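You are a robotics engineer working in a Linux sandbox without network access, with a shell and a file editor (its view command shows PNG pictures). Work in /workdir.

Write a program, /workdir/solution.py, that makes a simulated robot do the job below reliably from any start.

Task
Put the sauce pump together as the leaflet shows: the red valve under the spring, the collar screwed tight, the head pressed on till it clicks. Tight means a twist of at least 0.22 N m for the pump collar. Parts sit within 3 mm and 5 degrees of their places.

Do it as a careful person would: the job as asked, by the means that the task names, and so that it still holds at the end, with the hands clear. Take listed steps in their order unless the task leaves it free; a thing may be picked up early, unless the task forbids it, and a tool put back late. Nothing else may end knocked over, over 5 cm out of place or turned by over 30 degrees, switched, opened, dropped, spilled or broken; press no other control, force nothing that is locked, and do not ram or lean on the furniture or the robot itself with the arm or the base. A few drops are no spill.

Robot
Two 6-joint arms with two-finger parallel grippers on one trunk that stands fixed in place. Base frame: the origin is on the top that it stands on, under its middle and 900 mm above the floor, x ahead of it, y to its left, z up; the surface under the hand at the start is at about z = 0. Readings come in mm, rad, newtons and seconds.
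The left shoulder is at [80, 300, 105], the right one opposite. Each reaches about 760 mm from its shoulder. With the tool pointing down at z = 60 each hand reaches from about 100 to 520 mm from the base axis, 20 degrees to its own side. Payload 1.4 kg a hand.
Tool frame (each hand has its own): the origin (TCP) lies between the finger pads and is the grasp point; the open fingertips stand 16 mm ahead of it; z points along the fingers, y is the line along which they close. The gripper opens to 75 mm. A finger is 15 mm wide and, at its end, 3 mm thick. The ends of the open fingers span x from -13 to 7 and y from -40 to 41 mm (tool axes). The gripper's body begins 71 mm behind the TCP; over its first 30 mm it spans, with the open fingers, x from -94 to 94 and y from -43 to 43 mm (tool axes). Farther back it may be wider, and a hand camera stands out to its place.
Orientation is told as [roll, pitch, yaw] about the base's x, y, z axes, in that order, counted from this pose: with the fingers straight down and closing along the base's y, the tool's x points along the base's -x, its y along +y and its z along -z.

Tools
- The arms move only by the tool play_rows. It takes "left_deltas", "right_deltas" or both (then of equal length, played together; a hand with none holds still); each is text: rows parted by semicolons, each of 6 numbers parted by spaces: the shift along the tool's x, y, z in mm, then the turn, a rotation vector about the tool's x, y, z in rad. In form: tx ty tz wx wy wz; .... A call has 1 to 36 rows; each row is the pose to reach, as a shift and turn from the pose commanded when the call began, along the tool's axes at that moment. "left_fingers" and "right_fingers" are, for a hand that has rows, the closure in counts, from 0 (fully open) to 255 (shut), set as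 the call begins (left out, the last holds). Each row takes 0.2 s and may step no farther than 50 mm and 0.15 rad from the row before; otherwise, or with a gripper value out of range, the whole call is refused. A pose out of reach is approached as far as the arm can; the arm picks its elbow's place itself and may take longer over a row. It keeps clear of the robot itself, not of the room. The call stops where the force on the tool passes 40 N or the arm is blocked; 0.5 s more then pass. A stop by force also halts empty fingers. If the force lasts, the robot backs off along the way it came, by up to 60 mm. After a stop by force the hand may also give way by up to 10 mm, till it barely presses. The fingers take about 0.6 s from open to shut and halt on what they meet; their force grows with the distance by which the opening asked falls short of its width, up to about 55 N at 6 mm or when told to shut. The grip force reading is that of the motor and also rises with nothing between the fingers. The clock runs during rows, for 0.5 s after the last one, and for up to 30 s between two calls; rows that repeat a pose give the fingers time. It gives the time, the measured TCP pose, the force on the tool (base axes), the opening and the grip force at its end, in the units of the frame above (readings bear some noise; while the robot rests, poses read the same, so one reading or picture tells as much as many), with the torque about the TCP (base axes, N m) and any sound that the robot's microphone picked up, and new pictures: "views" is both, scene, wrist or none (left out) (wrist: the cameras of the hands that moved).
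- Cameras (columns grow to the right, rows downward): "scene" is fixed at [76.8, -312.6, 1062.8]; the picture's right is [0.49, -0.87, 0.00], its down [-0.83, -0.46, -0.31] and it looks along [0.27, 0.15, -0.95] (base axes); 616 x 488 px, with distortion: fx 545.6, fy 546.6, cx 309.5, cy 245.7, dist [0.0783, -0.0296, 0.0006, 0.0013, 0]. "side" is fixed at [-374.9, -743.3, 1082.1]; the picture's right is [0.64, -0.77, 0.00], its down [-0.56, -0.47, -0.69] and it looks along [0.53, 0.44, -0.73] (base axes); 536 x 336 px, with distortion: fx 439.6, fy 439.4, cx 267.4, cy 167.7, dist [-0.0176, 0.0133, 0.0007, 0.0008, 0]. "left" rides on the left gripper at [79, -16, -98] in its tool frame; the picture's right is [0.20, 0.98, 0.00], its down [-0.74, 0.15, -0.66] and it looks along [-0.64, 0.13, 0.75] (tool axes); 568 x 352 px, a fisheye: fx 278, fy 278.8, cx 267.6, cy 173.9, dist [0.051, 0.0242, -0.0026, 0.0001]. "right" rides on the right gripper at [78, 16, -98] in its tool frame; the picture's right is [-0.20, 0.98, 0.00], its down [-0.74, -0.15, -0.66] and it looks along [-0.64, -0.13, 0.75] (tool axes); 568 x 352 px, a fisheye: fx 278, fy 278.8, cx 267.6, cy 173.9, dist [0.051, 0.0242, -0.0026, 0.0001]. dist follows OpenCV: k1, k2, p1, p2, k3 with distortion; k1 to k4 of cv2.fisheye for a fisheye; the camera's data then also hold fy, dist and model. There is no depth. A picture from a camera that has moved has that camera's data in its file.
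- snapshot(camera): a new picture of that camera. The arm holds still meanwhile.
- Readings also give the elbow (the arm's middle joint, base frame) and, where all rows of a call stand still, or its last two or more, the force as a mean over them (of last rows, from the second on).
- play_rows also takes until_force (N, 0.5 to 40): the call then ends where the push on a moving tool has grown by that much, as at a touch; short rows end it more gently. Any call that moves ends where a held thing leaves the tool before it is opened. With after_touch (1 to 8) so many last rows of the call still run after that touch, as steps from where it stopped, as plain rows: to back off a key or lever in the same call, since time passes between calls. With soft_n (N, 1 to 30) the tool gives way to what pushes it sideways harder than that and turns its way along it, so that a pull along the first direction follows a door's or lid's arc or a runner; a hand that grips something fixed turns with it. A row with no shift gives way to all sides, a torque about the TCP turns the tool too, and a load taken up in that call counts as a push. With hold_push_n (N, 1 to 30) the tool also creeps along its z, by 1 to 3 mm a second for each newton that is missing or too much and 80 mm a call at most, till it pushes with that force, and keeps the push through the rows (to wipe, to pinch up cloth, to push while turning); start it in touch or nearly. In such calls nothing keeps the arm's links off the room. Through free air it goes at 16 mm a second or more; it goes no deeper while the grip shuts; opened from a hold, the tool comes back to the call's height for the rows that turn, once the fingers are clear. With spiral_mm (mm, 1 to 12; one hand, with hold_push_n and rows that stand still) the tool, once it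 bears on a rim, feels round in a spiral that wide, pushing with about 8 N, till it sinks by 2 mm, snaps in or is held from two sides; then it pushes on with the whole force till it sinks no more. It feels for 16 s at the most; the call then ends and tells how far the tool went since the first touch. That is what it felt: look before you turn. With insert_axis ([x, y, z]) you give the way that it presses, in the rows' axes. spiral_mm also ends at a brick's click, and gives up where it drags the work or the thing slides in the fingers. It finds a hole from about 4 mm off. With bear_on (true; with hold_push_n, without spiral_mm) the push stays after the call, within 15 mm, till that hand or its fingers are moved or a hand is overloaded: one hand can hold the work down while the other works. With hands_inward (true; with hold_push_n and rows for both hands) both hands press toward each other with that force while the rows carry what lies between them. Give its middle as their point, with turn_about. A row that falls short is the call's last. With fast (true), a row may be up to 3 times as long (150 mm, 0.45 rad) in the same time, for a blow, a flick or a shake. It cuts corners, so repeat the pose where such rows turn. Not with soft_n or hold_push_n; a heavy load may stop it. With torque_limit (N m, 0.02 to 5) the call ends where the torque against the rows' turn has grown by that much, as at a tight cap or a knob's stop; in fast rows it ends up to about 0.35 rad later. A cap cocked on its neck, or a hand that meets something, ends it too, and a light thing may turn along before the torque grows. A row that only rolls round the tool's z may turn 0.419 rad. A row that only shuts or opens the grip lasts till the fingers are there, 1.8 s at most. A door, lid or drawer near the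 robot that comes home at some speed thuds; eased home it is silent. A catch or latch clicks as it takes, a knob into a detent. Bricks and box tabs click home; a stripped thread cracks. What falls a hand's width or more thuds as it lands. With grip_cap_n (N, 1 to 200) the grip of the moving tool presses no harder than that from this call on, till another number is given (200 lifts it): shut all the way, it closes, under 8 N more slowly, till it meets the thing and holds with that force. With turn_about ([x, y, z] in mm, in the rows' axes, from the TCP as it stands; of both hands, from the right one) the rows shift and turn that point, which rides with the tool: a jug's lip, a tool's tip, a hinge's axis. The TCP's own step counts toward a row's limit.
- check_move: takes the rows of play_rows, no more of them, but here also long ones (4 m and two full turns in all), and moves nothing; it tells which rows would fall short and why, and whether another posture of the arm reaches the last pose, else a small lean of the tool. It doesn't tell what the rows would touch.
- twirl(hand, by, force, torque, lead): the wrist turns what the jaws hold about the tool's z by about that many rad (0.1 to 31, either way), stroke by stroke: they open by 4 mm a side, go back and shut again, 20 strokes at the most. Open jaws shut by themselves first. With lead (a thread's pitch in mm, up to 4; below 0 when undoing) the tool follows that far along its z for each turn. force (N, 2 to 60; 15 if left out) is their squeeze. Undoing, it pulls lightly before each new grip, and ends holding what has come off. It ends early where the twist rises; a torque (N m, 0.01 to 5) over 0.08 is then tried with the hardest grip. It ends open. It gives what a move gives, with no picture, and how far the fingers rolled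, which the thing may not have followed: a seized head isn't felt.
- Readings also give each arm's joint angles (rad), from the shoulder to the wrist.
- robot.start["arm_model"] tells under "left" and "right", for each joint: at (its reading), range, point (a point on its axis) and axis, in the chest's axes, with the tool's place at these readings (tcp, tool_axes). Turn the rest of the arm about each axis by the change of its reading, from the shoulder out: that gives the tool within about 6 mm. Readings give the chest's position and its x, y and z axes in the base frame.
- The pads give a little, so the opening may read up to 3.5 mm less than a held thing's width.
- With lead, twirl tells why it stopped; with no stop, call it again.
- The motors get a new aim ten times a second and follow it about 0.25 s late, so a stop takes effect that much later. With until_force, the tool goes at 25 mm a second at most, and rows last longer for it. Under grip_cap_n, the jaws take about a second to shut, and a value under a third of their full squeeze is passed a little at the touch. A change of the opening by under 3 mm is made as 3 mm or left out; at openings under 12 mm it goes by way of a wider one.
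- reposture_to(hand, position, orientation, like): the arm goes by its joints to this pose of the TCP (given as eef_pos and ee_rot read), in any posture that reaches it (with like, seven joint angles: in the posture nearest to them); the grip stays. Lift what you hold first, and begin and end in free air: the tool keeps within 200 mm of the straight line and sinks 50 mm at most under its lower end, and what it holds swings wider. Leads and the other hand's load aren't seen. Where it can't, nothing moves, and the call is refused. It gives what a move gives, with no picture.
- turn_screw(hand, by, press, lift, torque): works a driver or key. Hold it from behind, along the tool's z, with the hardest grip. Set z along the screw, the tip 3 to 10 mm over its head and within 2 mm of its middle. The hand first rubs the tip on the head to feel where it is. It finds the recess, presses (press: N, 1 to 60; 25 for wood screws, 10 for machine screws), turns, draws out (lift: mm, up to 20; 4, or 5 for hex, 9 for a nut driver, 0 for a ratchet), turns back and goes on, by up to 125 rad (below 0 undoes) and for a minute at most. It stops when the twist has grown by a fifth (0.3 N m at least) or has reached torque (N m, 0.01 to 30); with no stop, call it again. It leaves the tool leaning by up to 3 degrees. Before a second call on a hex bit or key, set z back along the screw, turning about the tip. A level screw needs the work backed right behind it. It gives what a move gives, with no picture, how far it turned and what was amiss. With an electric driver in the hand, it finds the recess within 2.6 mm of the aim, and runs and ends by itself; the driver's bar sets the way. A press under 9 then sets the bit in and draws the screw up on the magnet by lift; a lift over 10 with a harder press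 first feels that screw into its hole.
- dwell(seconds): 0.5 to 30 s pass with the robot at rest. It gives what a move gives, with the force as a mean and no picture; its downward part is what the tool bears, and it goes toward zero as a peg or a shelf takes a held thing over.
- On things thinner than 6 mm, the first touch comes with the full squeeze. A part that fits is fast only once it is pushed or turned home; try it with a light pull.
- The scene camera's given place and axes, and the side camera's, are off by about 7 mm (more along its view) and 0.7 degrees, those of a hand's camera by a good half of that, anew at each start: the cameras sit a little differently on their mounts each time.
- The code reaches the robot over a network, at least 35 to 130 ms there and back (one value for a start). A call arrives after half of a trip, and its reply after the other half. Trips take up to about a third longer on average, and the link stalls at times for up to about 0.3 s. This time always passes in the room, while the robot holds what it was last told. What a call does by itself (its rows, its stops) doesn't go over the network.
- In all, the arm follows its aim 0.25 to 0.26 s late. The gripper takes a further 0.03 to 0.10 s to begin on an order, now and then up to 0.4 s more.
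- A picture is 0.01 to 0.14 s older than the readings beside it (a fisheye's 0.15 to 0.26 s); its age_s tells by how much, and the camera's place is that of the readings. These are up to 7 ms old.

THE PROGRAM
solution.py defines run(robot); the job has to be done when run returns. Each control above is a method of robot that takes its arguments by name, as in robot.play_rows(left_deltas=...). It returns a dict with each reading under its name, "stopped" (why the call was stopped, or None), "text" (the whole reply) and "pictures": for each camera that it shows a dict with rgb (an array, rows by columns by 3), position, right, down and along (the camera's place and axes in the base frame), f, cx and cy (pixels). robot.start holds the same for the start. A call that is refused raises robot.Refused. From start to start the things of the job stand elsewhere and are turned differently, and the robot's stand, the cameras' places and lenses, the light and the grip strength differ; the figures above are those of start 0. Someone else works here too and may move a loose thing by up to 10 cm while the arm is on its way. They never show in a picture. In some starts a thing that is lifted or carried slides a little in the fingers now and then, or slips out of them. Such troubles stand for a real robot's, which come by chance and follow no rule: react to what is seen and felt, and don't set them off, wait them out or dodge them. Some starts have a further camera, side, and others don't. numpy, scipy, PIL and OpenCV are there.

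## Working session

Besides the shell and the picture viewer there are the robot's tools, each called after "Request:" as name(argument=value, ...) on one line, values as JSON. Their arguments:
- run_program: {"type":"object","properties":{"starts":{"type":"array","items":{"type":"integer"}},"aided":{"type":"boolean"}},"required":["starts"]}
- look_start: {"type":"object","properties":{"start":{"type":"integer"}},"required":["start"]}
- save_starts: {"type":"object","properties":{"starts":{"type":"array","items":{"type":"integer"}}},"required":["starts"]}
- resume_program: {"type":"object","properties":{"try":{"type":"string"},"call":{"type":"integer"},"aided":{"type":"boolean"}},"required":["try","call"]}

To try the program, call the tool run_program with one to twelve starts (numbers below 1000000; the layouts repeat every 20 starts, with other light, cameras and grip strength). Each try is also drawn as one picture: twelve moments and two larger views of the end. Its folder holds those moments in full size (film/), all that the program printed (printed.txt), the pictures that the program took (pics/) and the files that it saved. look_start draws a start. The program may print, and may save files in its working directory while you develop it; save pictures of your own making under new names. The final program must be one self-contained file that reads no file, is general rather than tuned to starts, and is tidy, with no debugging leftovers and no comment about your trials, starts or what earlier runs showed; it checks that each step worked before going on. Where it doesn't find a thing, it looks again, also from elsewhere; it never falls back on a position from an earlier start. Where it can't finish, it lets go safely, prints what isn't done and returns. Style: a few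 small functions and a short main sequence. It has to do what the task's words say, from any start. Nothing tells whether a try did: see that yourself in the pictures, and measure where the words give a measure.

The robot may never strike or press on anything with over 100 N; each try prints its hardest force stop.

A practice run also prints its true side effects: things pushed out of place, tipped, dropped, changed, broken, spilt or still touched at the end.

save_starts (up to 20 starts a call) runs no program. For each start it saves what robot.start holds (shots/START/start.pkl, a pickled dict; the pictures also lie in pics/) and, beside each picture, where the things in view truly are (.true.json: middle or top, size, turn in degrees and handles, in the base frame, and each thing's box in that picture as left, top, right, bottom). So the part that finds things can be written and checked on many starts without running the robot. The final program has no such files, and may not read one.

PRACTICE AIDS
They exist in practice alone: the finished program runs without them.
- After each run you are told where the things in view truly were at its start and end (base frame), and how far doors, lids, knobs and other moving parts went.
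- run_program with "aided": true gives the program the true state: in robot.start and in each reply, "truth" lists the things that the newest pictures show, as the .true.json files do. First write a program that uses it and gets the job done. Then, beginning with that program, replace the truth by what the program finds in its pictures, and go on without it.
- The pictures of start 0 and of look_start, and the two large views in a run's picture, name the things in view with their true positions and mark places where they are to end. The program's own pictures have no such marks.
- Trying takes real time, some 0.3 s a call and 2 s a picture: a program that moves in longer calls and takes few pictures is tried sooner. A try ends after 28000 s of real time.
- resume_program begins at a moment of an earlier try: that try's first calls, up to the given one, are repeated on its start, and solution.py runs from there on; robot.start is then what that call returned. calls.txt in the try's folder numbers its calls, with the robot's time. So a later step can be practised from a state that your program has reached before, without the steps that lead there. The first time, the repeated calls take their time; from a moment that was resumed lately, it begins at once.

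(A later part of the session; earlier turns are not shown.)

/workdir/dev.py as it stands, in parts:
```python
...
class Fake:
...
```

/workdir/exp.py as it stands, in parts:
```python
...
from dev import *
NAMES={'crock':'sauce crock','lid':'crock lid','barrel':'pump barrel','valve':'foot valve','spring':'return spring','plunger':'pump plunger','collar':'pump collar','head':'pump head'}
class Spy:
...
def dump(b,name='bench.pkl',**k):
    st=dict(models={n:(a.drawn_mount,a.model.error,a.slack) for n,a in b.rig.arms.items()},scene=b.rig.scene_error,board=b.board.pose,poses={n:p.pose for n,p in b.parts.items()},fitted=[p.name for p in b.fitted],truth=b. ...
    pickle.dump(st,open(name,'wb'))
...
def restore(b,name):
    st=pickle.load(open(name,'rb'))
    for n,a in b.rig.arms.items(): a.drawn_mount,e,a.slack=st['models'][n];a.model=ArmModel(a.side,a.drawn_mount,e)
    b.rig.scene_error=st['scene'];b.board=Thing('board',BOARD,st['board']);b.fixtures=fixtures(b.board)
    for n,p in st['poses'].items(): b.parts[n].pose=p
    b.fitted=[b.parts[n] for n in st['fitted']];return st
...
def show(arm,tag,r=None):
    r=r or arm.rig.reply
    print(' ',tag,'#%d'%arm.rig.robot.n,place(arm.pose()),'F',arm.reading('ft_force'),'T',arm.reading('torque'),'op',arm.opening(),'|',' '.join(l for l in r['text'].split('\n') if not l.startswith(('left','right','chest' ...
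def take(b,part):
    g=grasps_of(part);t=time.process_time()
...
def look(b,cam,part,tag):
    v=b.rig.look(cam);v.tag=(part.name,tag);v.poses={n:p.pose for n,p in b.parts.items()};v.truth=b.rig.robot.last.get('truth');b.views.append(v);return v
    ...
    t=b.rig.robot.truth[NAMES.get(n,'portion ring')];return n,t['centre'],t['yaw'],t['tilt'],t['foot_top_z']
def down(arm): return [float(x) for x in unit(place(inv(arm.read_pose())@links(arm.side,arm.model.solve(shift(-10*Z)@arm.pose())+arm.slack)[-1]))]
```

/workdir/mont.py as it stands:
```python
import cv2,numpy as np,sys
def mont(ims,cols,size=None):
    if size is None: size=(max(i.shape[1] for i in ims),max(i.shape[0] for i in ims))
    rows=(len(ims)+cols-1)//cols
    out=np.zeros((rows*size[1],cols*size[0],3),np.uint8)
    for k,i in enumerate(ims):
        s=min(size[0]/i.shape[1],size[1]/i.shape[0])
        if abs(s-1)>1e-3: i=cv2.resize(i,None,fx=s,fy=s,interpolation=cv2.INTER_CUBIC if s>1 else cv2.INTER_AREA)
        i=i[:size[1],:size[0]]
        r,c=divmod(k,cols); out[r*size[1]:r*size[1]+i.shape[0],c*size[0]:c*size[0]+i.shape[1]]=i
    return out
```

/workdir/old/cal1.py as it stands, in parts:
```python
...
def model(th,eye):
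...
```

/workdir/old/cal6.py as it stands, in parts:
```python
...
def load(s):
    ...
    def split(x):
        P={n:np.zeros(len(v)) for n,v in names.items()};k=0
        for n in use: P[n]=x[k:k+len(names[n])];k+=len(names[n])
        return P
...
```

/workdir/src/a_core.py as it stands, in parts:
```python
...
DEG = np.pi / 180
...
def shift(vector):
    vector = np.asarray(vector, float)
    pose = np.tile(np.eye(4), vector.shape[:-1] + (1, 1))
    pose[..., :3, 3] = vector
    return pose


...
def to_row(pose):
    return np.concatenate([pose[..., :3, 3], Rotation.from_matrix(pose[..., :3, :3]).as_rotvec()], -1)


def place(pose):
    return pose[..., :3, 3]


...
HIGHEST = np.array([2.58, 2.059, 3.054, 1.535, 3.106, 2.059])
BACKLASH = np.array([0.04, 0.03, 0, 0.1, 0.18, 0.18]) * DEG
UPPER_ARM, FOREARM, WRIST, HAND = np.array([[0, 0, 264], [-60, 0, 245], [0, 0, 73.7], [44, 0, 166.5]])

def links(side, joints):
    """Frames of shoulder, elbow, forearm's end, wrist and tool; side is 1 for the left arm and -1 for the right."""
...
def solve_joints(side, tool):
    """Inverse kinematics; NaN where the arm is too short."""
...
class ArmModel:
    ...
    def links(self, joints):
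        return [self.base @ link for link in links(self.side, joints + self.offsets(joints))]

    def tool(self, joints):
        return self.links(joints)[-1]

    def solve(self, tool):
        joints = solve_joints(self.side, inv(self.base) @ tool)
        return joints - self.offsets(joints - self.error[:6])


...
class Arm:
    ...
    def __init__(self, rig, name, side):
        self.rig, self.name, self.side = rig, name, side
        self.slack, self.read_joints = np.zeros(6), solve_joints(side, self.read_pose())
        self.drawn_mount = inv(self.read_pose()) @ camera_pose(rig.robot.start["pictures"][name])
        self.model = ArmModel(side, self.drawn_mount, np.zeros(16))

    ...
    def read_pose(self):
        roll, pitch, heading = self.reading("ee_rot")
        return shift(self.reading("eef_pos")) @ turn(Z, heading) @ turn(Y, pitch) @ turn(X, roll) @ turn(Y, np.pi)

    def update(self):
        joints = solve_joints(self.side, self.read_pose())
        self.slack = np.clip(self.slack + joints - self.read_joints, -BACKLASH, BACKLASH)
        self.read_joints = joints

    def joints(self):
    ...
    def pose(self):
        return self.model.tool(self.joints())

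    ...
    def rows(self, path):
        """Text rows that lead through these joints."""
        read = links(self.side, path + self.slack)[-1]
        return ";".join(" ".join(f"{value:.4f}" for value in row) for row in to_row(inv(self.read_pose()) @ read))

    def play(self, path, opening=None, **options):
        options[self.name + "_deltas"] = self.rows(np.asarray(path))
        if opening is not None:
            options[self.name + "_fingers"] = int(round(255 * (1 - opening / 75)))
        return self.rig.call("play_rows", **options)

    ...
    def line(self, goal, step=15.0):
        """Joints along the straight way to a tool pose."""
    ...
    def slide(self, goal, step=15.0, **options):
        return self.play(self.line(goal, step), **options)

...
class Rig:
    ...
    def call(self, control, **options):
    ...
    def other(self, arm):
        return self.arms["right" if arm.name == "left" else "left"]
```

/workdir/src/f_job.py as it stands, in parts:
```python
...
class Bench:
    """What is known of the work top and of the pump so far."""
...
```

```bash
cd /workdir; cat > t_j.py <<'E'
from dev import *
L=pickle.load(open('runs/008_start18/log.pkl','rb'))
rig=Rig(Fake(L[0]));a=rig.arms['right']
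prev=None
for r in L[1:]:
    if r.get('tag') in('ramp','rand'):
        rig.reply=r;q=solve_joints(-1,a.read_pose());c=solve_joints(-1,r['C'])
        if prev is not None: print(r['tag'],'dc',np.degrees(c-prev),'err',np.degrees(q-c),'mm',place(a.read_pose())-place(r['C']),'F',np.array(r['right_ft_force']))
        prev=c
E
python t_j.py | cut -c1-200 | sed -n 1,62p
```

```text
ramp dc [0.25 0.25 0.25 0.25 0.25 0.25] err [-0.01  0.17 -0.47  0.02  0.13  0.31] mm [1.58 0.2  1.52] F [-1.  -0.9 -1.7]
ramp dc [0.25 0.25 0.25 0.25 0.25 0.25] err [-0.19  0.1  -0.64  0.09 -0.2   0.  ] mm [1.75 0.13 2.58] F [-1.4 -1.7 -0.5]
ramp dc [0.25 0.25 0.25 0.25 0.25 0.25] err [ 0.07  0.1  -0.62 -0.24 -0.26 -0.16] mm [2.74 1.77 2.61] F [0.3 0.2 0.8]
ramp dc [0.25 0.25 0.25 0.25 0.25 0.25] err [-0.09  0.12 -0.55 -0.28 -0.42 -0.34] mm [2.85 1.33 2.21] F [0.6 0.1 1.3]
ramp dc [0.25 0.25 0.25 0.25 0.25 0.25] err [-0.05  0.2  -0.47 -0.11 -0.49 -0.5 ] mm [1.97 1.42 1.37] F [-0.3 -0.1 -0.9]
ramp dc [0.25 0.25 0.25 0.25 0.25 0.25] err [-0.16 -0.01 -0.4  -0.33 -0.59 -0.74] mm [2.52 1.12 1.99] F [-0.5 -0.7 -0.5]
ramp dc [0.25 0.25 0.25 0.25 0.25 0.25] err [-0.09 -0.08 -0.21 -0.3  -0.48 -0.31] mm [1.58 1.24 1.38] F [ 0.  -0.4  0.3]
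ramp dc [-0.25 -0.25 -0.25 -0.25 -0.25 -0.25] err [-0.05  0.1   0.04 -0.11 -0.11 -0.03] mm [ 0.42  0.22 -0.61] F [-0.7 -0.7 -0.6]
ramp dc [-0.25 -0.25 -0.25 -0.25 -0.25 -0.25] err [ 0.01  0.24 -0.05  0.09  0.01  0.09] mm [ 0.07  0.12 -0.83] F [ 0.6 -0.2 -0.4]
ramp dc [-0.25 -0.25 -0.25 -0.25 -0.25 -0.25] err [ 0.16  0.45 -0.32  0.55  0.24  0.36] mm [-0.75  0.13 -0.69] F [-1.   0.5 -1.2]
ramp dc [-0.25 -0.25 -0.25 -0.25 -0.25 -0.25] err [-0.09  0.58 -0.34  0.68  0.32  0.36] mm [-0.66 -1.33 -1.29] F [-0.1  0.7 -0.6]
ramp dc [-0.25 -0.25 -0.25 -0.25 -0.25 -0.25] err [-0.13  0.56 -0.43  0.75  0.39  0.41] mm [-0.65 -1.67 -0.82] F [ 0.2 -0.7 -0.6]
ramp dc [-0.25 -0.25 -0.25 -0.25 -0.25 -0.25] err [-0.18  0.32 -0.2   0.72  0.47  0.49] mm [-1.42 -2.3  -0.88] F [0.3 0.8 0.2]
ramp dc [-0.25 -0.25 -0.25 -0.25 -0.25 -0.25] err [-0.31  0.2  -0.11  0.6   0.32  0.14] mm [-1.27 -2.71 -0.77] F [0.7 0.5 0.2]
ramp dc [-0.25 -0.25 -0.25 -0.25 -0.25 -0.25] err [-0.16  0.26 -0.01  0.52  0.4   0.42] mm [-1.3 -2.  -1.5] F [ 0.7  0.5 -1.1]
ramp dc [-0.25 -0.25 -0.25 -0.25 -0.25 -0.25] err [-0.01  0.19  0.18  0.24  0.5   0.66] mm [-1.01 -1.27 -1.96] F [1.2 0.4 0.7]
ramp dc [-0.25 -0.25 -0.25 -0.25 -0.25 -0.25] err [-0.15  0.23  0.02  0.46  0.34  0.3 ] mm [-1.19 -1.83 -1.55] F [ 0.   0.3 -1.2]
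ramp dc [-0.25 -0.25 -0.25 -0.25 -0.25 -0.25] err [-0.29  0.04  0.18  0.37  0.17  0.33] mm [-1.55 -2.06 -1.38] F [ 1.4 -0.1  1.5]
ramp dc [-0.25 -0.25 -0.25 -0.25 -0.25 -0.25] err [0.22 0.08 0.15 0.51 0.54 0.63] mm [-2.39 -0.58 -1.64] F [0.2 0.8 0.2]
ramp dc [-0.25 -0.25 -0.25 -0.25 -0.25 -0.25] err [ 0.01  0.16 -0.03  0.64  0.5   0.8 ] mm [-2.1  -1.29 -1.23] F [-0.4  0.9 -0.3]
ramp dc [-0.25 -0.25 -0.25 -0.25 -0.25 -0.25] err [ 0.03  0.34 -0.12  0.78  0.29  0.55] mm [-2.19 -0.77 -1.75] F [-0.5  0.5 -1. ]
ramp dc [-0.25 -0.25 -0.25 -0.25 -0.25 -0.25] err [ 0.36  0.62 -0.41  0.96  0.63  0.9 ] mm [-1.85  0.26 -1.8 ] F [ 0.1  0.2 -0.4]
ramp dc [-0.25 -0.25 -0.25 -0.25 -0.25 -0.25] err [0.23 0.09 0.03 0.41 0.32 0.62] mm [-1.79  0.31 -1.08] F [-0.3  0.   0.2]
ramp dc [0.5 0.5 0.5 0.5 0.5 0.5] err [ 0.11 -0.04 -0.12 -0.12 -0.08  0.12] mm [0.51 1.03 0.95] F [ 0.3 -0.7  0.5]
ramp dc [0.5 0.5 0.5 0.5 0.5 0.5] err [ 0.25 -0.04  0.04 -0.49 -0.24 -0.29] mm [1.41 2.12 0.46] F [-2.  -1.  -2.3]
ramp dc [0.5 0.5 0.5 0.5 0.5 0.5] err [ 0.39  0.12 -0.31 -0.37 -0.1  -0.  ] mm [2.01 2.77 1.35] F [0.1 0.1 0.7]
ramp dc [0.5 0.5 0.5 0.5 0.5 0.5] err [ 0.17 -0.08 -0.34 -0.35 -0.35 -0.4 ] mm [1.9 2.1 2.3] F [ 1.1 -0.7  1.3]
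rand dc [ 0.13 -0.13  0.64  0.1  -0.54  0.36] err [ 0.19 -0.01  0.24 -0.51  0.08 -0.45] mm [ 1.31  0.67 -0.8 ] F [0.4 0.7 1.1]
rand dc [ 1.18  1.08 -1.34 -1.37 -0.09 -0.32] err [-0.18 -0.02 -0.13  0.81  0.16 -0.1 ] mm [-2.55 -2.19  0.09] F [-1.5 -0.1 -0.5]
rand dc [-3.63 -1.17 -0.54  0.53  0.08 -0.36] err [0.05 0.22 0.05 0.23 0.17 0.13] mm [-0.68 -0.29 -1.51] F [-0.8 -0.3 -0.3]
rand dc [ 2.74  1.26  1.12  2.1  -0.12  0.67] err [-0.   -0.26  0.18 -0.71  0.12 -0.39] mm [ 2.18 -0.13  0.68] F [-0.5 -0.5  0.9]
rand dc [ 0.49 -0.95 -0.61 -2.29  0.21 -0.13] err [ 0.15  0.34  0.2   0.15  0.08 -0.21] mm [-0.71  0.2  -2.69] F [1.  0.1 1.1]
rand dc [-1.91 -0.3   0.58  1.46  0.67  0.14] err [ 0.02 -0.1   0.05 -0.62 -0.36 -0.3 ] mm [2.05 1.41 0.66] F [2.4 0.5 0.1]
rand dc [ 0.36  0.08  0.94  0.95 -1.47  1.16] err [-0.07 -0.04 -0.34 -0.33  0.64 -0.56] mm [ 2.96 -1.99  1.96] F [ 0.9 -0.1  1. ]
rand dc [ 2.    0.91 -0.52 -1.81  2.72  0.45] err [ 0.02 -0.14 -0.09  0.69 -0.39 -0.22] mm [-3.03  0.26  0.64] F [-1.3 -0.4  0. ]
rand dc [ 0.46  0.53  0.09 -0.89 -1.46 -1.3 ] err [ 0.17  0.05 -0.42  0.78  0.78  0.8 ] mm [-1.65 -1.32  1.34] F [ 0.4 -0.2  0.6]
rand dc [-3.09 -0.92  0.07  1.9  -1.18 -1.32] err [ 0.36  0.18  0.02 -0.36  0.79  0.78] mm [ 1.59  0.42 -0.73] F [1.4 1.3 0.6]
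rand dc [ 0.85 -1.56  1.31 -1.19  1.51  0.4 ] err [-0.1   0.33 -0.21  0.69 -0.6   0.37] mm [-2.1   1.06 -0.91] F [1.2 0.9 1.1]
rand dc [ 2.02  2.49 -1.11 -1.71 -0.28  0.94] err [ 0.01 -0.34  0.39  0.44 -0.16 -0.27] mm [-3.51 -0.65 -0.67] F [-1.9 -1.4 -1.5]
rand dc [-0.58 -1.94  1.19  0.88 -0.71  0.25] err [ 0.06  0.18 -0.04 -0.4   0.4  -0.46] mm [ 2.38 -0.62 -0.36] F [1.3 0.4 1. ]
rand dc [-0.95  2.62 -1.63  0.69  0.28 -2.03] err [ 0.17 -0.62  0.79 -0.9   0.17  0.9 ] mm [ 0.05  1.1  -0.46] F [-1.5  0.1 -1.6]
rand dc [-1.33 -1.37  0.39  1.93 -0.38  2.78] err [ 0.18 -0.16  0.33 -0.71  0.52 -0.4 ] mm [ 1.94 -0.54 -0.53] F [-0.6  0.2 -0.5]
rand dc [ 0.99  0.94 -1.01 -2.03  1.   -0.66] err [-0.4   0.03 -0.04  0.41 -0.35  0.08] mm [-1.29 -1.26 -0.22] F [ 1.9 -0.2  1.2]
rand dc [ 0.45 -2.16 -0.91 -0.67  0.25 -0.04] err [-0.29  0.55 -0.13  0.59 -0.44  0.2 ] mm [-1.08 -0.3  -2.48] F [ 0.1  0.4 -1. ]
rand dc [-0.33 -0.49  2.21  0.12 -1.22 -0.37] err [-0.21  0.28 -0.54  0.46  0.27  0.37] mm [ 0.48 -1.43  1.07] F [1.  0.3 0. ]
rand dc [-2.09  1.46 -1.45  1.39  0.64 -0.42] err [ 0.03  0.04 -0.24 -0.2  -0.24  0.47] mm [1.31 1.5  1.16] F [-1.4  0.1 -1.7]
rand dc [ 2.94 -1.14  2.    0.62  0.92  0.96] err [-0.13  0.15 -0.23 -0.13 -0.42 -0.29] mm [1.35 0.75 0.55] F [1.7 0.6 0.5]
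rand dc [ 0.09  1.6  -1.35 -2.15 -0.98 -1.93] err [-0.06 -0.17  0.12  0.54  0.34  0.55] mm [-2.62 -1.58 -0.2 ] F [-0.3 -0.6  0.8]
rand dc [-2.21 -0.59 -0.64  0.4  -0.91  1.04] err [ 0.08  0.05  0.48  0.17  0.6  -0.48] mm [-1.55 -2.14 -2.78] F [-0.2 -1.1 -0.6]
rand dc [1.78 1.06 0.55 2.07 2.45 0.88] err [-0.19 -0.25  0.17 -0.63 -0.43 -0.66] mm [1.78 0.29 0.64] F [-0.7 -0.5 -0.7]
rand dc [-2.72 -0.09  0.35 -0.62 -1.03 -0.77] err [ 0.11  0.03  0.16  0.06  0.38 -0.04] mm [-0.56 -0.75 -0.93] F [ 0.8  0.1 -0.3]
rand dc [ 2.68 -1.59 -2.24 -0.53 -1.17  0.7 ] err [-0.05  0.18  0.01  0.6   0.39 -0.39] mm [-1.67 -2.15 -1.45] F [ 1.  -0.9  0.8]
rand dc [-0.61  0.44  1.05 -0.4   0.79 -2.57] err [ 0.12 -0.23  0.29  0.15 -0.29  0.99] mm [-2.44  1.66 -0.53] F [0.5 0.3 0.8]
rand dc [ 0.59 -0.19 -0.34 -1.89  0.52  1.19] err [-0.11  0.03  0.35  0.5  -0.61 -0.16] mm [-3.19  0.33 -2.39] F [-0.2  0.3 -0.9]
rand dc [-0.83 -0.13  3.    2.35 -0.43 -1.19] err [-0.1   0.08  0.09 -0.48 -0.23  0.36] mm [ 1.66  0.84 -0.52] F [1.8 0.7 1.5]
rand dc [ 2.18  1.15 -0.75  0.1   0.83  1.86] err [-0.03 -0.12  0.3  -0.64 -0.47 -0.41] mm [ 1.3   1.3  -0.54] F [-1.6 -0.7 -1.9]
rand dc [-1.03 -1.07 -2.54  0.98 -2.85 -0.61] err [ 0.4   0.4  -0.19 -0.3   0.75  0.19] mm [ 2.43  0.55 -0.73] F [ 0.5  0.1 -1.5]
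ramp dc [ 12.74  30.61 -26.02  -8.32   5.14   8.03] err [-0.17  0.22 -0.92  0.77 -0.56 -0.36] mm [-0.13 -0.02  2.51] F [-2.4 -1.5 -2.3]
ramp dc [0.25 0.25 0.25 0.25 0.25 0.25] err [ 0.02  0.05 -0.62  0.41 -0.36 -0.56] mm [-0.13  0.78  2.48] F [-0.2 -1.4 -0.1]
ramp dc [0.25 0.25 0.25 0.25 0.25 0.25] err [-0.05  0.45 -1.11  0.34 -0.39 -0.37] mm [1.99 1.61 2.22] F [-3.2 -1.6 -1.4]
ramp dc [0.25 0.25 0.25 0.25 0.25 0.25] err [-0.05  0.14 -0.76  0.06 -0.58 -0.43] mm [1.53 1.97 2.83] F [-0.3 -0.2  0.7]
ramp dc [0.25 0.25 0.25 0.25 0.25 0.25] err [-0.07 -0.13 -0.38 -0.32 -0.5  -0.78] mm [2.   1.46 3.11] F [0.4 0.4 0.5]
```

```bash
cd /workdir; cat > t_j.py <<'E'
from dev import *
from scipy.optimize import minimize
L=pickle.load(open('runs/008_start18/log.pkl','rb'))
rig=Rig(Fake(L[0]));a=rig.arms['right']
Q=[];C=[];T=[]
for r in L[1:]:
    if r.get('tag') in('ramp','rand'):
        rig.reply=r;Q.append(solve_joints(-1,a.read_pose()));C.append(solve_joints(-1,r['C']));T.append(np.array(r['right_joint angles'])[[0,1,3,4,5,6]])
Q=np.array(Q);C=np.array(C);T=np.array(T)
print('joint reading vs solved',np.degrees((T-Q).mean(0)),np.degrees((T-Q).std(0)))
dq=np.degrees(np.diff(Q,axis=0));dc=np.degrees(np.diff(C,axis=0));ok=abs(dc).max(1)<8
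def res(d,gain,rho=0):
    lead=np.zeros(6);out=[]
    for q,c in zip(dq,dc):
        pred=lead+c-np.clip(lead+c,-d,d);out.append(q-pred)
        lead=np.clip(lead+c-q+gain*q,-d,d)
    return np.array(out)[ok]
print('none',res(np.zeros(6),0).std(0))
for gain in(0,.5,1,2,4):
    ds=np.arange(0,.9,.025);S=np.array([res(np.full(6,d),gain).std(0) for d in ds]);print(gain,'d',ds[S.argmin(0)],'sd',S.min(0))
d=ds[S.argmin(0)];R=res(d,4)
for nm,R in(('none',res(0*d,0)),('comp',res(d,1))):
    P=place(links(-1,Q[1:][ok]+np.radians(R))[-1])-place(links(-1,Q[1:][ok])[-1]);print(nm,P.std(0),'ramp',P[:26].std(0))
print(np.corrcoef(R.T));print('lag1',[np.corrcoef(R[1:,k],R[:-1,k])[0,1].round(2) for k in range(6)])
E
python t_j.py
```

```text
joint reading vs solved [-0.   -0.   -0.01  0.01  0.01  0.  ] [0.04 0.06 0.08 0.08 0.05 0.05]
none [0.18 0.35 0.41 0.6  0.51 0.52]
0 d [0.08 0.28 0.1  0.62 0.55 0.6 ] sd [0.16 0.26 0.38 0.29 0.16 0.18]
0.5 d [0.08 0.2  0.1  0.58 0.53 0.58] sd [0.16 0.23 0.39 0.27 0.17 0.19]
1 d [0.08 0.2  0.15 0.58 0.55 0.58] sd [0.16 0.24 0.39 0.27 0.18 0.2 ]
2 d [0.08 0.2  0.08 0.55 0.55 0.55] sd [0.16 0.25 0.4  0.28 0.18 0.2 ]
4 d [0.05 0.2  0.05 0.58 0.58 0.58] sd [0.16 0.25 0.41 0.3  0.19 0.21]
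none [2.09 1.57 1.84] ramp [0.74 0.74 0.76]
comp [1.01 0.81 1.12] ramp [0.55 0.67 0.57]
[[ 1.   -0.03  0.12 -0.02  0.54  0.32]
 [-0.03  1.   -0.77  0.54  0.08  0.03]
 [ 0.12 -0.77  1.   -0.74 -0.01  0.09]
 [-0.02  0.54 -0.74  1.    0.1  -0.03]
 [ 0.54  0.08 -0.01  0.1   1.    0.44]
 [ 0.32  0.03  0.09 -0.03  0.44  1.  ]]
lag1 [np.float64(-0.29), np.float64(-0.36), np.float64(-0.39), np.float64(-0.39), np.float64(-0.33), np.float64(-0.39)]
```

```bash
cd /workdir; python - <<'E'
s=open('src/a_core.py').read()
s=s.replace('''BACKLASH = np.array([0.04, 0.03, 0, 0.1, 0.18, 0.18]) * DEG
''','''BACKLASH = np.array([0.04, 0.03, 0, 0.1, 0.18, 0.18]) * DEG  # how far a joint trails its reading
STICTION = np.array([0.08, 0.2, 0.12, 0.56, 0.53, 0.55]) * DEG  # how far the reading trails the command
''')
s=s.replace('''        self.slack, self.read_joints = np.zeros(6), solve_joints(side, self.read_pose())
''','''        self.read_joints = solve_joints(side, self.read_pose())
        self.slack, self.lead, self.asked = np.zeros((3, 6))
''')
s=s.replace('''        joints = solve_joints(self.side, self.read_pose())
        self.slack = np.clip(self.slack + joints - self.read_joints, -BACKLASH, BACKLASH)
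        self.read_joints = joints
''','''        moved = solve_joints(self.side, self.read_pose()) - self.read_joints
        self.slack = np.clip(self.slack + moved, -BACKLASH, BACKLASH)
        self.lead = np.clip(self.lead + self.asked, -STICTION, STICTION) * (not self.rig.reply["stopped"])
        self.read_joints, self.asked = self.read_joints + moved, np.zeros(6)
''')
s=s.replace('''        """Text rows that lead through these joints."""
        read = links(self.side, path + self.slack)[-1]
        return ";".join(" ".join(f"{value:.4f}" for value in row) for row in to_row(inv(self.read_pose()) @ read))
''','''        """Text rows that lead through these joints, allowing for backlash and stiction."""
        most, extra = BACKLASH + STICTION, self.slack + self.lead
        commands = [self.joints() + extra]
        for step, joints in zip(np.diff([self.joints(), *path], axis=0), path):
            extra = np.clip(extra + 6 * step, -most, most)
            commands.append(joints + extra)
        self.asked, tools = commands[-1] - commands[0], links(self.side, np.array(commands))[-1]
        return ";".join(" ".join(f"{value:.4f}" for value in row) for row in to_row(inv(tools[0]) @ tools[1:]))
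''')
open('src/a_core.py','w').write(s)
s=open('exp.py').read()
s=s.replace("def down(arm)","""def brief(r):
    t=' '.join(l for l in r['text'].split('\\n') if not l.startswith(('left','right','chest','time','truth')))
    for a,c in(('the right tool went since the first touch:','went'),('the left tool went since the first touch:','went'),('the commanded pose is now the measured one','C=M'),("the commanded pose now lies on the row's line, as far along as the tool got",'C=L'),('the force on the tool changed by as much as was asked','FORCE'),('it sank and bears again, or is held from two sides','SANK'),('(right hand)',''),('(left hand)',''),('stopped in row','row')): t=t.replace(a,c)
    return t[:260]
def down(arm)""")
s=s.replace("""' '.join(l for l in r['text'].split('\\n') if not l.startswith(('left','right','chest','time','truth')))[:330])""","brief(r))")
open('exp.py','w').write(s)
E
cat > solution.py <<'E'
import sys;sys.path.insert(0,'/workdir')
from exp import *
def run(robot):
    spy=Spy(robot);b=Bench(spy);st=restore(b,'/workdir/runs/009_start6/b_lid.pkl');spy.n=st['n']
    arm=b.rig.arms[st['arm']];o=b.rig.other(arm);grip=st['grip'];end=st['end'];part=b.parts['lid']
    def truth():
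        b.rig.look(o.name);return spy.truth['crock lid'],spy.truth['sauce crock']
    l,c=truth();now=place(arm.pose()@grip);hole=now[:2]+np.subtract(c['centre'],l['centre'])[:2]
    at=lambda xy,z:shift([*xy,z+12])@shift(-place(end))@end@inv(grip)
    for off in((0,0),(2,0),(0,-2),(-3,2),(3,3),(0,0)):
        arm.slide(shift(15*Z)@arm.pose())
        arm.slide(at(hole+off,part.mouth+3));es=[]
        for k in range(4):
            e=place(at(hole+off,part.mouth+3)@grip)-place(arm.pose()@grip);es.append(round(norm(e),1))
            if norm(e[:2])<.7: break
            arm.slide(shift(e)@arm.pose())
        p0=place(arm.pose()@grip)-[*hole,12];t0=b.rig.reply['time_s']
        r=arm.play([arm.joints()]*4,hold_push_n=6,spiral_mm=6,insert_axis=down(arm))
        p1=place(arm.pose()@grip)-[*hole,12];l,c=truth()
        print(off,es,p0,'->',p1,'t %.1f'%(r['time_s']-t0),brief(r),'\n    ',l['centre'],l['yaw'],l['tilt'],c['centre'],c['yaw'])
E
```

```text
(no output)
```

Request:
resume_program(try="009_start6", call=61, aided=true)

```text
start 6: the program crashed; ended at 111 s after 0 calls; force stops 0; side effects: pump lid is still touched; picture: runs/010_start6/film.png
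truly, at the start (base frame, mm): sauce crock middle [395.0, -165.0, 62.0], turned 13.0 degrees; crock lid middle [288.0, -9.0, 25.0], turned 91.0 degrees; pump barrel middle [386.0, -1.0, 60.0], turned -67.0 degrees; foot valve middle [451.0, -43.0, 20.0], turned 90.0 degrees; return spring middle [243.0, -307.0, 35.0], turned 166.0 degrees; pump plunger middle [410.0, -295.0, 60.0], turned -90.0 degrees; portion ring middle [457.0, -352.0, 18.0], turned -88.0 degrees; portion ring middle [235.0, -369.0, 18.0], turned 18.0 degrees; pump collar middle [300.0, -355.0, 25.0], turned 33.0 degrees; pump head middle [305.0, -457.0, 24.0], turned 10.0 degrees; cup of grounds middle [370.0, 330.0, 33.0], turned -90.0 degrees; roasted bean jar middle [410.0, 200.0, 50.0], turned -90.0 degrees; pump drying board middle [335.0, -170.0, 14.0], turned -90.0 degrees; probe thermometer middle [249.0, 293.0, 9.0], turned -100.0 degrees; print key middle [593.0, -310.0, 79.0], slid to -0.0 (shut 0.0, open 3.0); label printer middle [610.0, -270.0, 51.0], turned -90.0 degrees
truly, at the end (base frame, mm): sauce crock middle [395.0, -165.0, 62.0], turned 13.0 degrees; crock lid middle [392.0, -165.0, 133.0], turned 12.0 degrees; pump barrel middle [386.0, -1.0, 60.0], turned -67.0 degrees; foot valve middle [451.0, -43.0, 20.0], turned 90.0 degrees; return spring middle [243.0, -307.0, 35.0], turned 166.0 degrees; pump plunger middle [410.0, -295.0, 60.0], turned -90.0 degrees; portion ring middle [457.0, -352.0, 18.0], turned -88.0 degrees; portion ring middle [235.0, -369.0, 18.0], turned 18.0 degrees; pump collar middle [300.0, -355.0, 25.0], turned 33.0 degrees; pump head middle [305.0, -457.0, 24.0], turned 10.0 degrees; pump drying board middle [335.0, -170.0, 14.0], turned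 -90.0 degrees; sauce pump leaflet middle [615.0, 28.0, 133.0], turned -92.0 degrees; print key middle [593.0, -310.0, 79.0], slid to -0.0 (shut 0.0, open 3.0); roasted bean jar middle [410.0, 200.0, 50.0], turned -90.0 degrees; label printer middle [610.0, -270.0, 51.0], turned -90.0 degrees; label printer cover middle [661.0, -270.0, 91.0], turned to -0.0 degrees (shut 0.0, open 95.0)
truly, parts that move: print key slides from 0 (shut) to 3 (open) mm: -0 at the start, -0 to -0 on the way, -0 at the end; label printer cover turns from 0 (shut) to 95 (open) degrees: -0 at the start, -0 to -0 on the way, -0 at the end; grinder crank turns from 0 (shut) to 360 (open) degrees: -0 at the start, -0 to -0 on the way, -0 at the end
Traceback (most recent call last):
  File "solution.py", line 4, in run
    spy=Spy(robot);b=Bench(spy);st=restore(b,'/workdir/runs/009_start6/b_lid.pkl');spy.n=st['n']
                     ~~~~~^^^^^
  File "/workdir/src/f_job.py", line 11, in __init__
    self.rig, self.parts, self.fitted = Rig(robot), pump_parts(), []
                                        ~~~^^^^^^^
  File "/workdir/src/a_core.py", line 318, in __init__
    self.arms = {name: Arm(self, name, side) for name, side in SIDES.items()}
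                       ~~~^^^^^^^^^^^^^^^^^^
  File "/workdir/src/a_core.py", line 239, in __init__
    self.drawn_mount = inv(self.read_pose()) @ camera_pose(rig.robot.start["pictures"][name])
                                                           ~~~~~~~~~~~~~~~~~~~~~~~~~~~^^^^^^
KeyError: 'right'
```

```bash
cd /workdir; cat >> exp.py <<'E'
def resume(robot,path,cls=None):
    spy=Spy(robot);spy.start=dict(robot.start,pictures=pickle.load(open('/workdir/shots/0/start.pkl','rb'))['pictures'])
    b=(cls or Bench)(spy);st=restore(b,'/workdir/runs/'+path);spy.n=st['n'];spy.truth=dict(st['truth'],**spy.truth);return spy,b,st
E
sed -i "s|    spy=Spy(robot);b=Bench(spy);st=restore.*|    spy,b,st=resume(robot,'009_start6/b_lid.pkl')|" solution.py
```

```text
(no output)
```

Request:
resume_program(try="009_start6", call=61, aided=true)

```text
start 6: the program ran to its end; ended at 237 s after 45 calls; force stops 0; side effects: pump lid is still touched; picture: runs/011_start6/film.png
truly, at the start (base frame, mm): sauce crock middle [395.0, -165.0, 62.0], turned 13.0 degrees; crock lid middle [288.0, -9.0, 25.0], turned 91.0 degrees; pump barrel middle [386.0, -1.0, 60.0], turned -67.0 degrees; foot valve middle [451.0, -43.0, 20.0], turned 90.0 degrees; return spring middle [243.0, -307.0, 35.0], turned 166.0 degrees; pump plunger middle [410.0, -295.0, 60.0], turned -90.0 degrees; portion ring middle [457.0, -352.0, 18.0], turned -88.0 degrees; portion ring middle [235.0, -369.0, 18.0], turned 18.0 degrees; pump collar middle [300.0, -355.0, 25.0], turned 33.0 degrees; pump head middle [305.0, -457.0, 24.0], turned 10.0 degrees; cup of grounds middle [370.0, 330.0, 33.0], turned -90.0 degrees; roasted bean jar middle [410.0, 200.0, 50.0], turned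 -90.0 degrees; pump drying board middle [335.0, -170.0, 14.0], turned -90.0 degrees; probe thermometer middle [249.0, 293.0, 9.0], turned -100.0 degrees; print key middle [593.0, -310.0, 79.0], slid to -0.0 (shut 0.0, open 3.0); label printer middle [610.0, -270.0, 51.0], turned -90.0 degrees
truly, at the end (base frame, mm): sauce crock middle [396.0, -164.0, 62.0], turned 14.0 degrees; crock lid middle [389.0, -168.0, 125.0], turned 27.0 degrees; pump barrel middle [386.0, -1.0, 60.0], turned -67.0 degrees; foot valve middle [451.0, -43.0, 20.0], turned 90.0 degrees; return spring middle [243.0, -307.0, 35.0], turned 166.0 degrees; pump plunger middle [410.0, -295.0, 60.0], turned -90.0 degrees; portion ring middle [457.0, -352.0, 18.0], turned -88.0 degrees; portion ring middle [235.0, -369.0, 18.0], turned 18.0 degrees; pump collar middle [300.0, -355.0, 25.0], turned 33.0 degrees; pump head middle [305.0, -457.0, 24.0], turned 10.0 degrees; pump drying board middle [335.0, -170.0, 14.0], turned -90.0 degrees; sauce pump leaflet middle [615.0, 28.0, 133.0], turned -92.0 degrees; print key middle [593.0, -310.0, 79.0], slid to -0.0 (shut 0.0, open 3.0); roasted bean jar middle [410.0, 200.0, 50.0], turned -90.0 degrees; label printer middle [610.0, -270.0, 51.0], turned -90.0 degrees; label printer cover middle [661.0, -270.0, 91.0], turned to -0.0 degrees (shut 0.0, open 95.0)
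truly, parts that move: print key slides from 0 (shut) to 3 (open) mm: -0 at the start, -0 to -0 on the way, -0 at the end; label printer cover turns from 0 (shut) to 95 (open) degrees: -0 at the start, -0 to -0 on the way, -0 at the end
(0, 0) [np.float64(4.9), np.float64(2.4), np.float64(1.5), np.float64(1.9)] [ -2.76  -1.72 102.67] -> [ 1.08 -1.57 90.73] t 10.4 went [1.9, 0.2, -7.0] row 4 : SANK; C=M 
     [395.0, -165.0, 119.0] 13.0 0 [395.0, -165.0, 62.0] 13.0
(2, 0) [np.float64(1.8), np.float64(1.6), np.float64(1.0), np.float64(1.8)] [  2.22   0.06 102.55] -> [-0.29 -1.   88.96] t 18.0 went [-1.0, 0.0, -3.0] 
     [395.0, -165.0, 119.0] 13.0 0 [395.0, -165.0, 62.0] 13.0
(0, -2) [np.float64(2.6), np.float64(1.6), np.float64(1.4), np.float64(0.6)] [ -0.37  -1.51 102.96] -> [-3.64 -5.27 92.02] t 17.5 went [-0.3, 0.7, -2.1] 
     [390.0, -167.0, 123.0] 14.0 3 [395.0, -165.0, 62.0] 13.0
(-3, 2) [np.float64(4.5), np.float64(2.0), np.float64(0.7), np.float64(1.2)] [ -3.17   2.04 102.28] -> [-0.95  6.13 90.76] t 17.5 went [-0.8, -0.2, -5.6] 
     [393.0, -161.0, 122.0] 13.0 3 [395.0, -163.0, 64.0] 13.0
(3, 3) [np.float64(19.3), np.float64(4.2), np.float64(0.9)] [  3.43   3.43 103.69] -> [-3.31 -2.46 92.44] t 17.8 went [-0.3, -3.6, -2.5] 
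     [394.0, -169.0, 124.0] 19.0 4 [396.0, -164.0, 62.0] 14.0
(0, 0) [np.float64(5.5), np.float64(3.5), np.float64(1.0), np.float64(0.3)] [  0.32   0.02 102.93] -> [-4.63 -2.24 93.73] t 18.1 went [-6.1, -3.3, -0.2] 
     [389.0, -168.0, 125.0] 27.0 0 [396.0, -164.0, 62.0] 14.0
```

```bash
cd /workdir; cat > solution.py <<'E'
import sys;sys.path.insert(0,'/workdir')
from exp import *
def run(robot):
    spy,b,st=resume(robot,'009_start6/b_lid.pkl')
    arm=b.rig.arms[st['arm']];arm.slide(shift(40*Z)@arm.pose());L=[]
    def raw(tag,rows,n,**k):
        P=[place(arm.read_pose())];R=arm.read_pose()[:3,:3]
        for i in range(n):
            rr=rows(i);b.rig.call('play_rows',right_deltas=';'.join('%.3f %.3f %.3f 0 0 0'%tuple(R.T@r) for r in rr),**k);P.append(place(arm.read_pose()))
            L.append((tag,np.array(rr),b.rig.reply))
        D=np.diff(P,axis=0);print(tag,'mean',D.mean(0),'sd',D[2:].std(0));print('   ',' '.join('%.1f,%.1f,%.1f'%tuple(d) for d in D[:9]))
    raw('zero1',lambda i:[0*X],8)
    raw('zero5',lambda i:[0*X]*5,8)
    raw('x.1',lambda i:[.1*X],12)
    raw('x1',lambda i:[X],12)
    raw('x-1 rep5',lambda i:[-X]*5,12)
    raw('y1 slow5',lambda i:[Y*k/5 for k in range(1,6)],12)
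    raw('y-1 fast',lambda i:[-Y],12,fast=True)
    raw('z-1 uf',lambda i:[-Z],12,until_force=30)
    raw('z+1 soft',lambda i:[Z],12,soft_n=30)
    pickle.dump(L,open('log.pkl','wb'))
E
```

```text
(no output)
```

Request:
resume_program(try="009_start6", call=61)

```text
start 6: the program ran to its end; ended at 214 s after 101 calls; force stops 0; side effects: pump lid is still touched; picture: runs/012_start6/film.png
truly, at the start (base frame, mm): sauce crock middle [395.0, -165.0, 62.0], turned 13.0 degrees; crock lid middle [288.0, -9.0, 25.0], turned 91.0 degrees; pump barrel middle [386.0, -1.0, 60.0], turned -67.0 degrees; foot valve middle [451.0, -43.0, 20.0], turned 90.0 degrees; return spring middle [243.0, -307.0, 35.0], turned 166.0 degrees; pump plunger middle [410.0, -295.0, 60.0], turned -90.0 degrees; portion ring middle [457.0, -352.0, 18.0], turned -88.0 degrees; portion ring middle [235.0, -369.0, 18.0], turned 18.0 degrees; pump collar middle [300.0, -355.0, 25.0], turned 33.0 degrees; pump head middle [305.0, -457.0, 24.0], turned 10.0 degrees; cup of grounds middle [370.0, 330.0, 33.0], turned -90.0 degrees; roasted bean jar middle [410.0, 200.0, 50.0], turned -90.0 degrees; pump drying board middle [335.0, -170.0, 14.0], turned -90.0 degrees; probe thermometer middle [249.0, 293.0, 9.0], turned -100.0 degrees; print key middle [593.0, -310.0, 79.0], slid to -0.0 (shut 0.0, open 3.0); label printer middle [610.0, -270.0, 51.0], turned -90.0 degrees
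truly, at the end (base frame, mm): sauce crock middle [395.0, -165.0, 62.0], turned 13.0 degrees; crock lid middle [390.0, -167.0, 173.0], turned 12.0 degrees; pump barrel middle [386.0, -1.0, 60.0], turned -67.0 degrees; foot valve middle [451.0, -43.0, 20.0], turned 90.0 degrees; return spring middle [243.0, -307.0, 35.0], turned 166.0 degrees; pump plunger middle [410.0, -295.0, 60.0], turned -90.0 degrees; portion ring middle [457.0, -352.0, 18.0], turned -88.0 degrees; portion ring middle [235.0, -369.0, 18.0], turned 18.0 degrees; pump collar middle [300.0, -355.0, 25.0], turned 33.0 degrees; pump head middle [305.0, -457.0, 24.0], turned 10.0 degrees; pump drying board middle [335.0, -170.0, 14.0], turned -90.0 degrees; sauce pump leaflet middle [615.0, 28.0, 133.0], turned -92.0 degrees; roasted bean jar middle [410.0, 200.0, 50.0], turned -90.0 degrees; print key middle [593.0, -310.0, 79.0], slid to -0.0 (shut 0.0, open 3.0); label printer middle [610.0, -270.0, 51.0], turned -90.0 degrees; label printer cover middle [661.0, -270.0, 91.0], turned to -0.0 degrees (shut 0.0, open 95.0)
truly, parts that move: print key slides from 0 (shut) to 3 (open) mm: -0 at the start, -0 to -0 on the way, -0 at the end; label printer cover turns from 0 (shut) to 95 (open) degrees: -0 at the start, -0 to -0 on the way, -0 at the end
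zero1 mean [-0.3  -0.15 -0.05] sd [0.05 0.05 0.04]
    -2.6,-1.4,-0.6 0.0,0.0,0.1 0.1,0.1,0.0 0.0,0.0,0.0 0.0,0.0,0.1 0.0,0.0,0.0 0.1,0.0,0.0 0.0,0.1,0.0
zero5 mean [0.02 0.01 0.01] sd [0.05 0.04 0.  ]
    0.0,0.0,0.1 0.0,0.0,0.0 0.1,0.0,0.0 0.0,0.0,0.0 0.0,0.0,0.0 0.0,0.0,0.0 0.0,0.0,0.0 0.1,0.1,0.0
x.1 mean [ 0.   -0.01  0.03] sd [0.14 0.44 0.09]
    0.0,0.0,0.0 0.0,0.0,0.0 0.0,0.0,0.0 0.0,-0.1,0.0 0.0,0.0,0.0 0.0,0.0,0.0 0.0,0.0,0.0 0.0,0.0,0.0 -0.1,-0.3,0.2
x1 mean [1.03 0.03 0.03] sd [0.43 0.19 0.19]
    0.5,-0.3,-0.3 1.1,-0.4,0.9 0.9,0.4,-0.2 0.9,-0.1,0.2 1.2,0.0,-0.1 1.1,0.0,0.1 1.3,0.1,-0.3 0.9,0.1,0.2 0.2,0.0,0.0
x-1 rep5 mean [-1.   -0.05 -0.06] sd [0.63 0.51 0.42]
    -0.5,0.3,0.4 -1.0,0.0,-0.7 -0.1,0.0,-0.1 -1.8,-1.2,-0.4 -1.6,-0.1,-0.6 -0.1,0.0,0.0 -1.0,0.0,0.6 -1.5,-0.5,-0.4 -0.5,0.8,0.8
y1 slow5 mean [-0.03  0.98  0.03] sd [0.46 0.55 0.44]
    -0.1,0.9,-0.4 0.1,0.9,0.7 -0.3,1.2,0.1 -0.4,1.4,0.5 -0.2,0.2,-0.1 -0.1,0.7,-0.3 0.7,1.1,0.0 0.4,1.4,0.7 -1.0,1.0,0.0
y-1 fast mean [ 0.01 -1.11 -0.04] sd [0.31 0.53 0.43]
    0.4,-1.2,0.0 -0.1,-0.2,0.1 0.0,-1.1,-1.0 -0.3,-0.6,-0.1 0.1,-1.8,-0.5 0.2,-0.9,0.1 -0.1,-1.2,0.4 0.5,-1.1,0.2 -0.5,-1.0,0.1
z-1 uf mean [-0.03 -0.07 -0.98] sd [0.49 0.5  0.54]
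    -1.4,-0.6,-1.4 0.4,0.1,-0.5 -0.4,-0.4,-1.8 0.8,0.0,-1.1 -0.1,0.1,-0.7 -0.4,0.1,-1.1 -0.2,-0.3,-0.9 -0.4,0.2,-0.8 0.1,1.0,-0.6
z+1 soft mean [0.16 0.1  1.05] sd [0.59 0.3  0.39]
    -0.2,0.1,-0.3 0.1,0.1,0.3 1.4,0.5,1.6 0.8,0.7,1.8 0.5,-0.1,0.9 -0.4,0.0,1.3 -0.1,0.2,1.4 0.3,-0.2,1.8 -0.1,-0.1,0.8
```

```bash
cd /workdir; sed -i 's/extra + 6 \* step/extra + GAIN[0] * step/' src/a_core.py; sed -i 's/^UPPER_ARM, FOREARM/GAIN = [6]\nUPPER_ARM, FOREARM/' src/a_core.py
cat > solution.py <<'E'
import sys;sys.path.insert(0,'/workdir')
from exp import *
def run(robot):
    spy,b,st=resume(robot,'009_start6/b_lid.pkl');rng=np.random.default_rng(1)
    arm=b.rig.arms[st['arm']];home=shift(45*Z)@arm.pose()
    for k,still in enumerate((0,0,2,2,4,4)):
        p=arm.line(home@shift(-20*Z*(k%2)));arm.play([*p]+[p[-1]]*still);P=[place(arm.pose())-place(home@shift(-20*Z*(k%2)))]
        for i in range(2): robot.dwell(seconds=.5) if k%2 else None;b.rig.call('play_rows',right_deltas='0 0 0 0 0 0');P.append(place(arm.pose())-place(home@shift(-20*Z*(k%2))))
        print('still',still,*P)
    def frozen(e):
        q=arm.joints();J=np.array([place(arm.model.tool(q+1e-3*np.eye(6)[k]))-place(arm.pose()) for k in range(3)]).T/1e-3
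        return q+np.r_[np.linalg.solve(J,e),0,0,0]
    for gain,still,fz in((0,0,0),(0,2,0),(3,2,0),(6,2,0),(0,2,1),(2,2,1),(6,2,1),(2,0,1)):
        GAIN[0]=gain;E=[]
        for t in range(9):
            goal=shift(rng.uniform(-7,7,3))@home;es=[]
            for k in range(4):
                e=place(goal)-place(arm.pose())
                q=frozen(e) if fz and k else arm.model.solve(shift(e)@arm.pose() if k else goal)
                arm.play([q]*(1+still));es.append(place(goal)-place(arm.pose()))
            E.append(es)
        print('gain',gain,'still',still,'frozen',fz,'rms per axis by iteration',np.sqrt((np.array(E)**2).mean((0,2))))
E
```

```text
(no output)
```

Request:
resume_program(try="009_start6", call=61)

```text
start 6: the program ran to its end; ended at 442 s after 312 calls; force stops 0; side effects: pump lid is still touched; picture: runs/013_start6/film.png
truly, at the start (base frame, mm): sauce crock middle [395.0, -165.0, 62.0], turned 13.0 degrees; crock lid middle [288.0, -9.0, 25.0], turned 91.0 degrees; pump barrel middle [386.0, -1.0, 60.0], turned -67.0 degrees; foot valve middle [451.0, -43.0, 20.0], turned 90.0 degrees; return spring middle [243.0, -307.0, 35.0], turned 166.0 degrees; pump plunger middle [410.0, -295.0, 60.0], turned -90.0 degrees; portion ring middle [457.0, -352.0, 18.0], turned -88.0 degrees; portion ring middle [235.0, -369.0, 18.0], turned 18.0 degrees; pump collar middle [300.0, -355.0, 25.0], turned 33.0 degrees; pump head middle [305.0, -457.0, 24.0], turned 10.0 degrees; cup of grounds middle [370.0, 330.0, 33.0], turned -90.0 degrees; roasted bean jar middle [410.0, 200.0, 50.0], turned -90.0 degrees; pump drying board middle [335.0, -170.0, 14.0], turned -90.0 degrees; probe thermometer middle [249.0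, 293.0, 9.0], turned -100.0 degrees; print key middle [593.0, -310.0, 79.0], slid to -0.0 (shut 0.0, open 3.0); label printer middle [610.0, -270.0, 51.0], turned -90.0 degrees
truly, at the end (base frame, mm): sauce crock middle [395.0, -165.0, 62.0], turned 13.0 degrees; crock lid middle [394.0, -163.0, 178.0], turned 13.0 degrees; pump barrel middle [386.0, -1.0, 60.0], turned -67.0 degrees; foot valve middle [451.0, -43.0, 20.0], turned 90.0 degrees; return spring middle [243.0, -307.0, 35.0], turned 166.0 degrees; pump plunger middle [410.0, -295.0, 60.0], turned -90.0 degrees; portion ring middle [457.0, -352.0, 18.0], turned -88.0 degrees; portion ring middle [235.0, -369.0, 18.0], turned 18.0 degrees; pump collar middle [300.0, -355.0, 25.0], turned 33.0 degrees; pump head middle [305.0, -457.0, 24.0], turned 10.0 degrees; pump drying board middle [335.0, -170.0, 14.0], turned -90.0 degrees; sauce pump leaflet middle [615.0, 28.0, 133.0], turned -92.0 degrees; roasted bean jar middle [410.0, 200.0, 50.0], turned -90.0 degrees; print key middle [593.0, -310.0, 79.0], slid to -0.0 (shut 0.0, open 3.0); label printer middle [610.0, -270.0, 51.0], turned -90.0 degrees; label printer cover middle [661.0, -270.0, 91.0], turned to -0.0 degrees (shut 0.0, open 95.0)
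truly, parts that move: print key slides from 0 (shut) to 3 (open) mm: -0 at the start, -0 to -0 on the way, -0 at the end; label printer cover turns from 0 (shut) to 95 (open) degrees: -0 at the start, -0 to -0 on the way, -0 at the end
still 0 [ 0.02  0.19 -0.77] [-2.91 -1.27 -1.4 ] [-2.91 -1.27 -1.4 ]
still 0 [1.78 0.88 1.55] [-0.03 -0.15  1.14] [-0.17 -0.22  0.85]
still 2 [-0.26 -0.82  0.09] [-0.26 -0.82  0.09] [-0.26 -0.82 -0.01]
still 2 [-0.64  1.07 -1.18] [-0.67  1.15 -0.96] [-0.64  1.14 -0.68]
still 4 [ 0.37 -0.56  1.54] [ 0.68 -0.5   1.52] [ 0.68 -0.5   1.52]
still 4 [0.57 0.82 0.07] [0.6  0.83 0.48] [0.58 0.82 0.63]
gain 0 still 0 frozen 0 rms per axis by iteration [2.47 1.26 1.34 0.83]
gain 0 still 2 frozen 0 rms per axis by iteration [1.65 0.99 0.73 0.42]
gain 3 still 2 frozen 0 rms per axis by iteration [0.92 0.74 0.85 1.1 ]
gain 6 still 2 frozen 0 rms per axis by iteration [1.01 0.57 0.73 0.5 ]
gain 0 still 2 frozen 1 rms per axis by iteration [1.44 0.88 0.5  0.49]
gain 2 still 2 frozen 1 rms per axis by iteration [1.2  0.96 0.96 0.73]
gain 6 still 2 frozen 1 rms per axis by iteration [1.41 0.96 0.92 1.32]
gain 2 still 0 frozen 1 rms per axis by iteration [0.74 0.86 0.86 0.73]
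```

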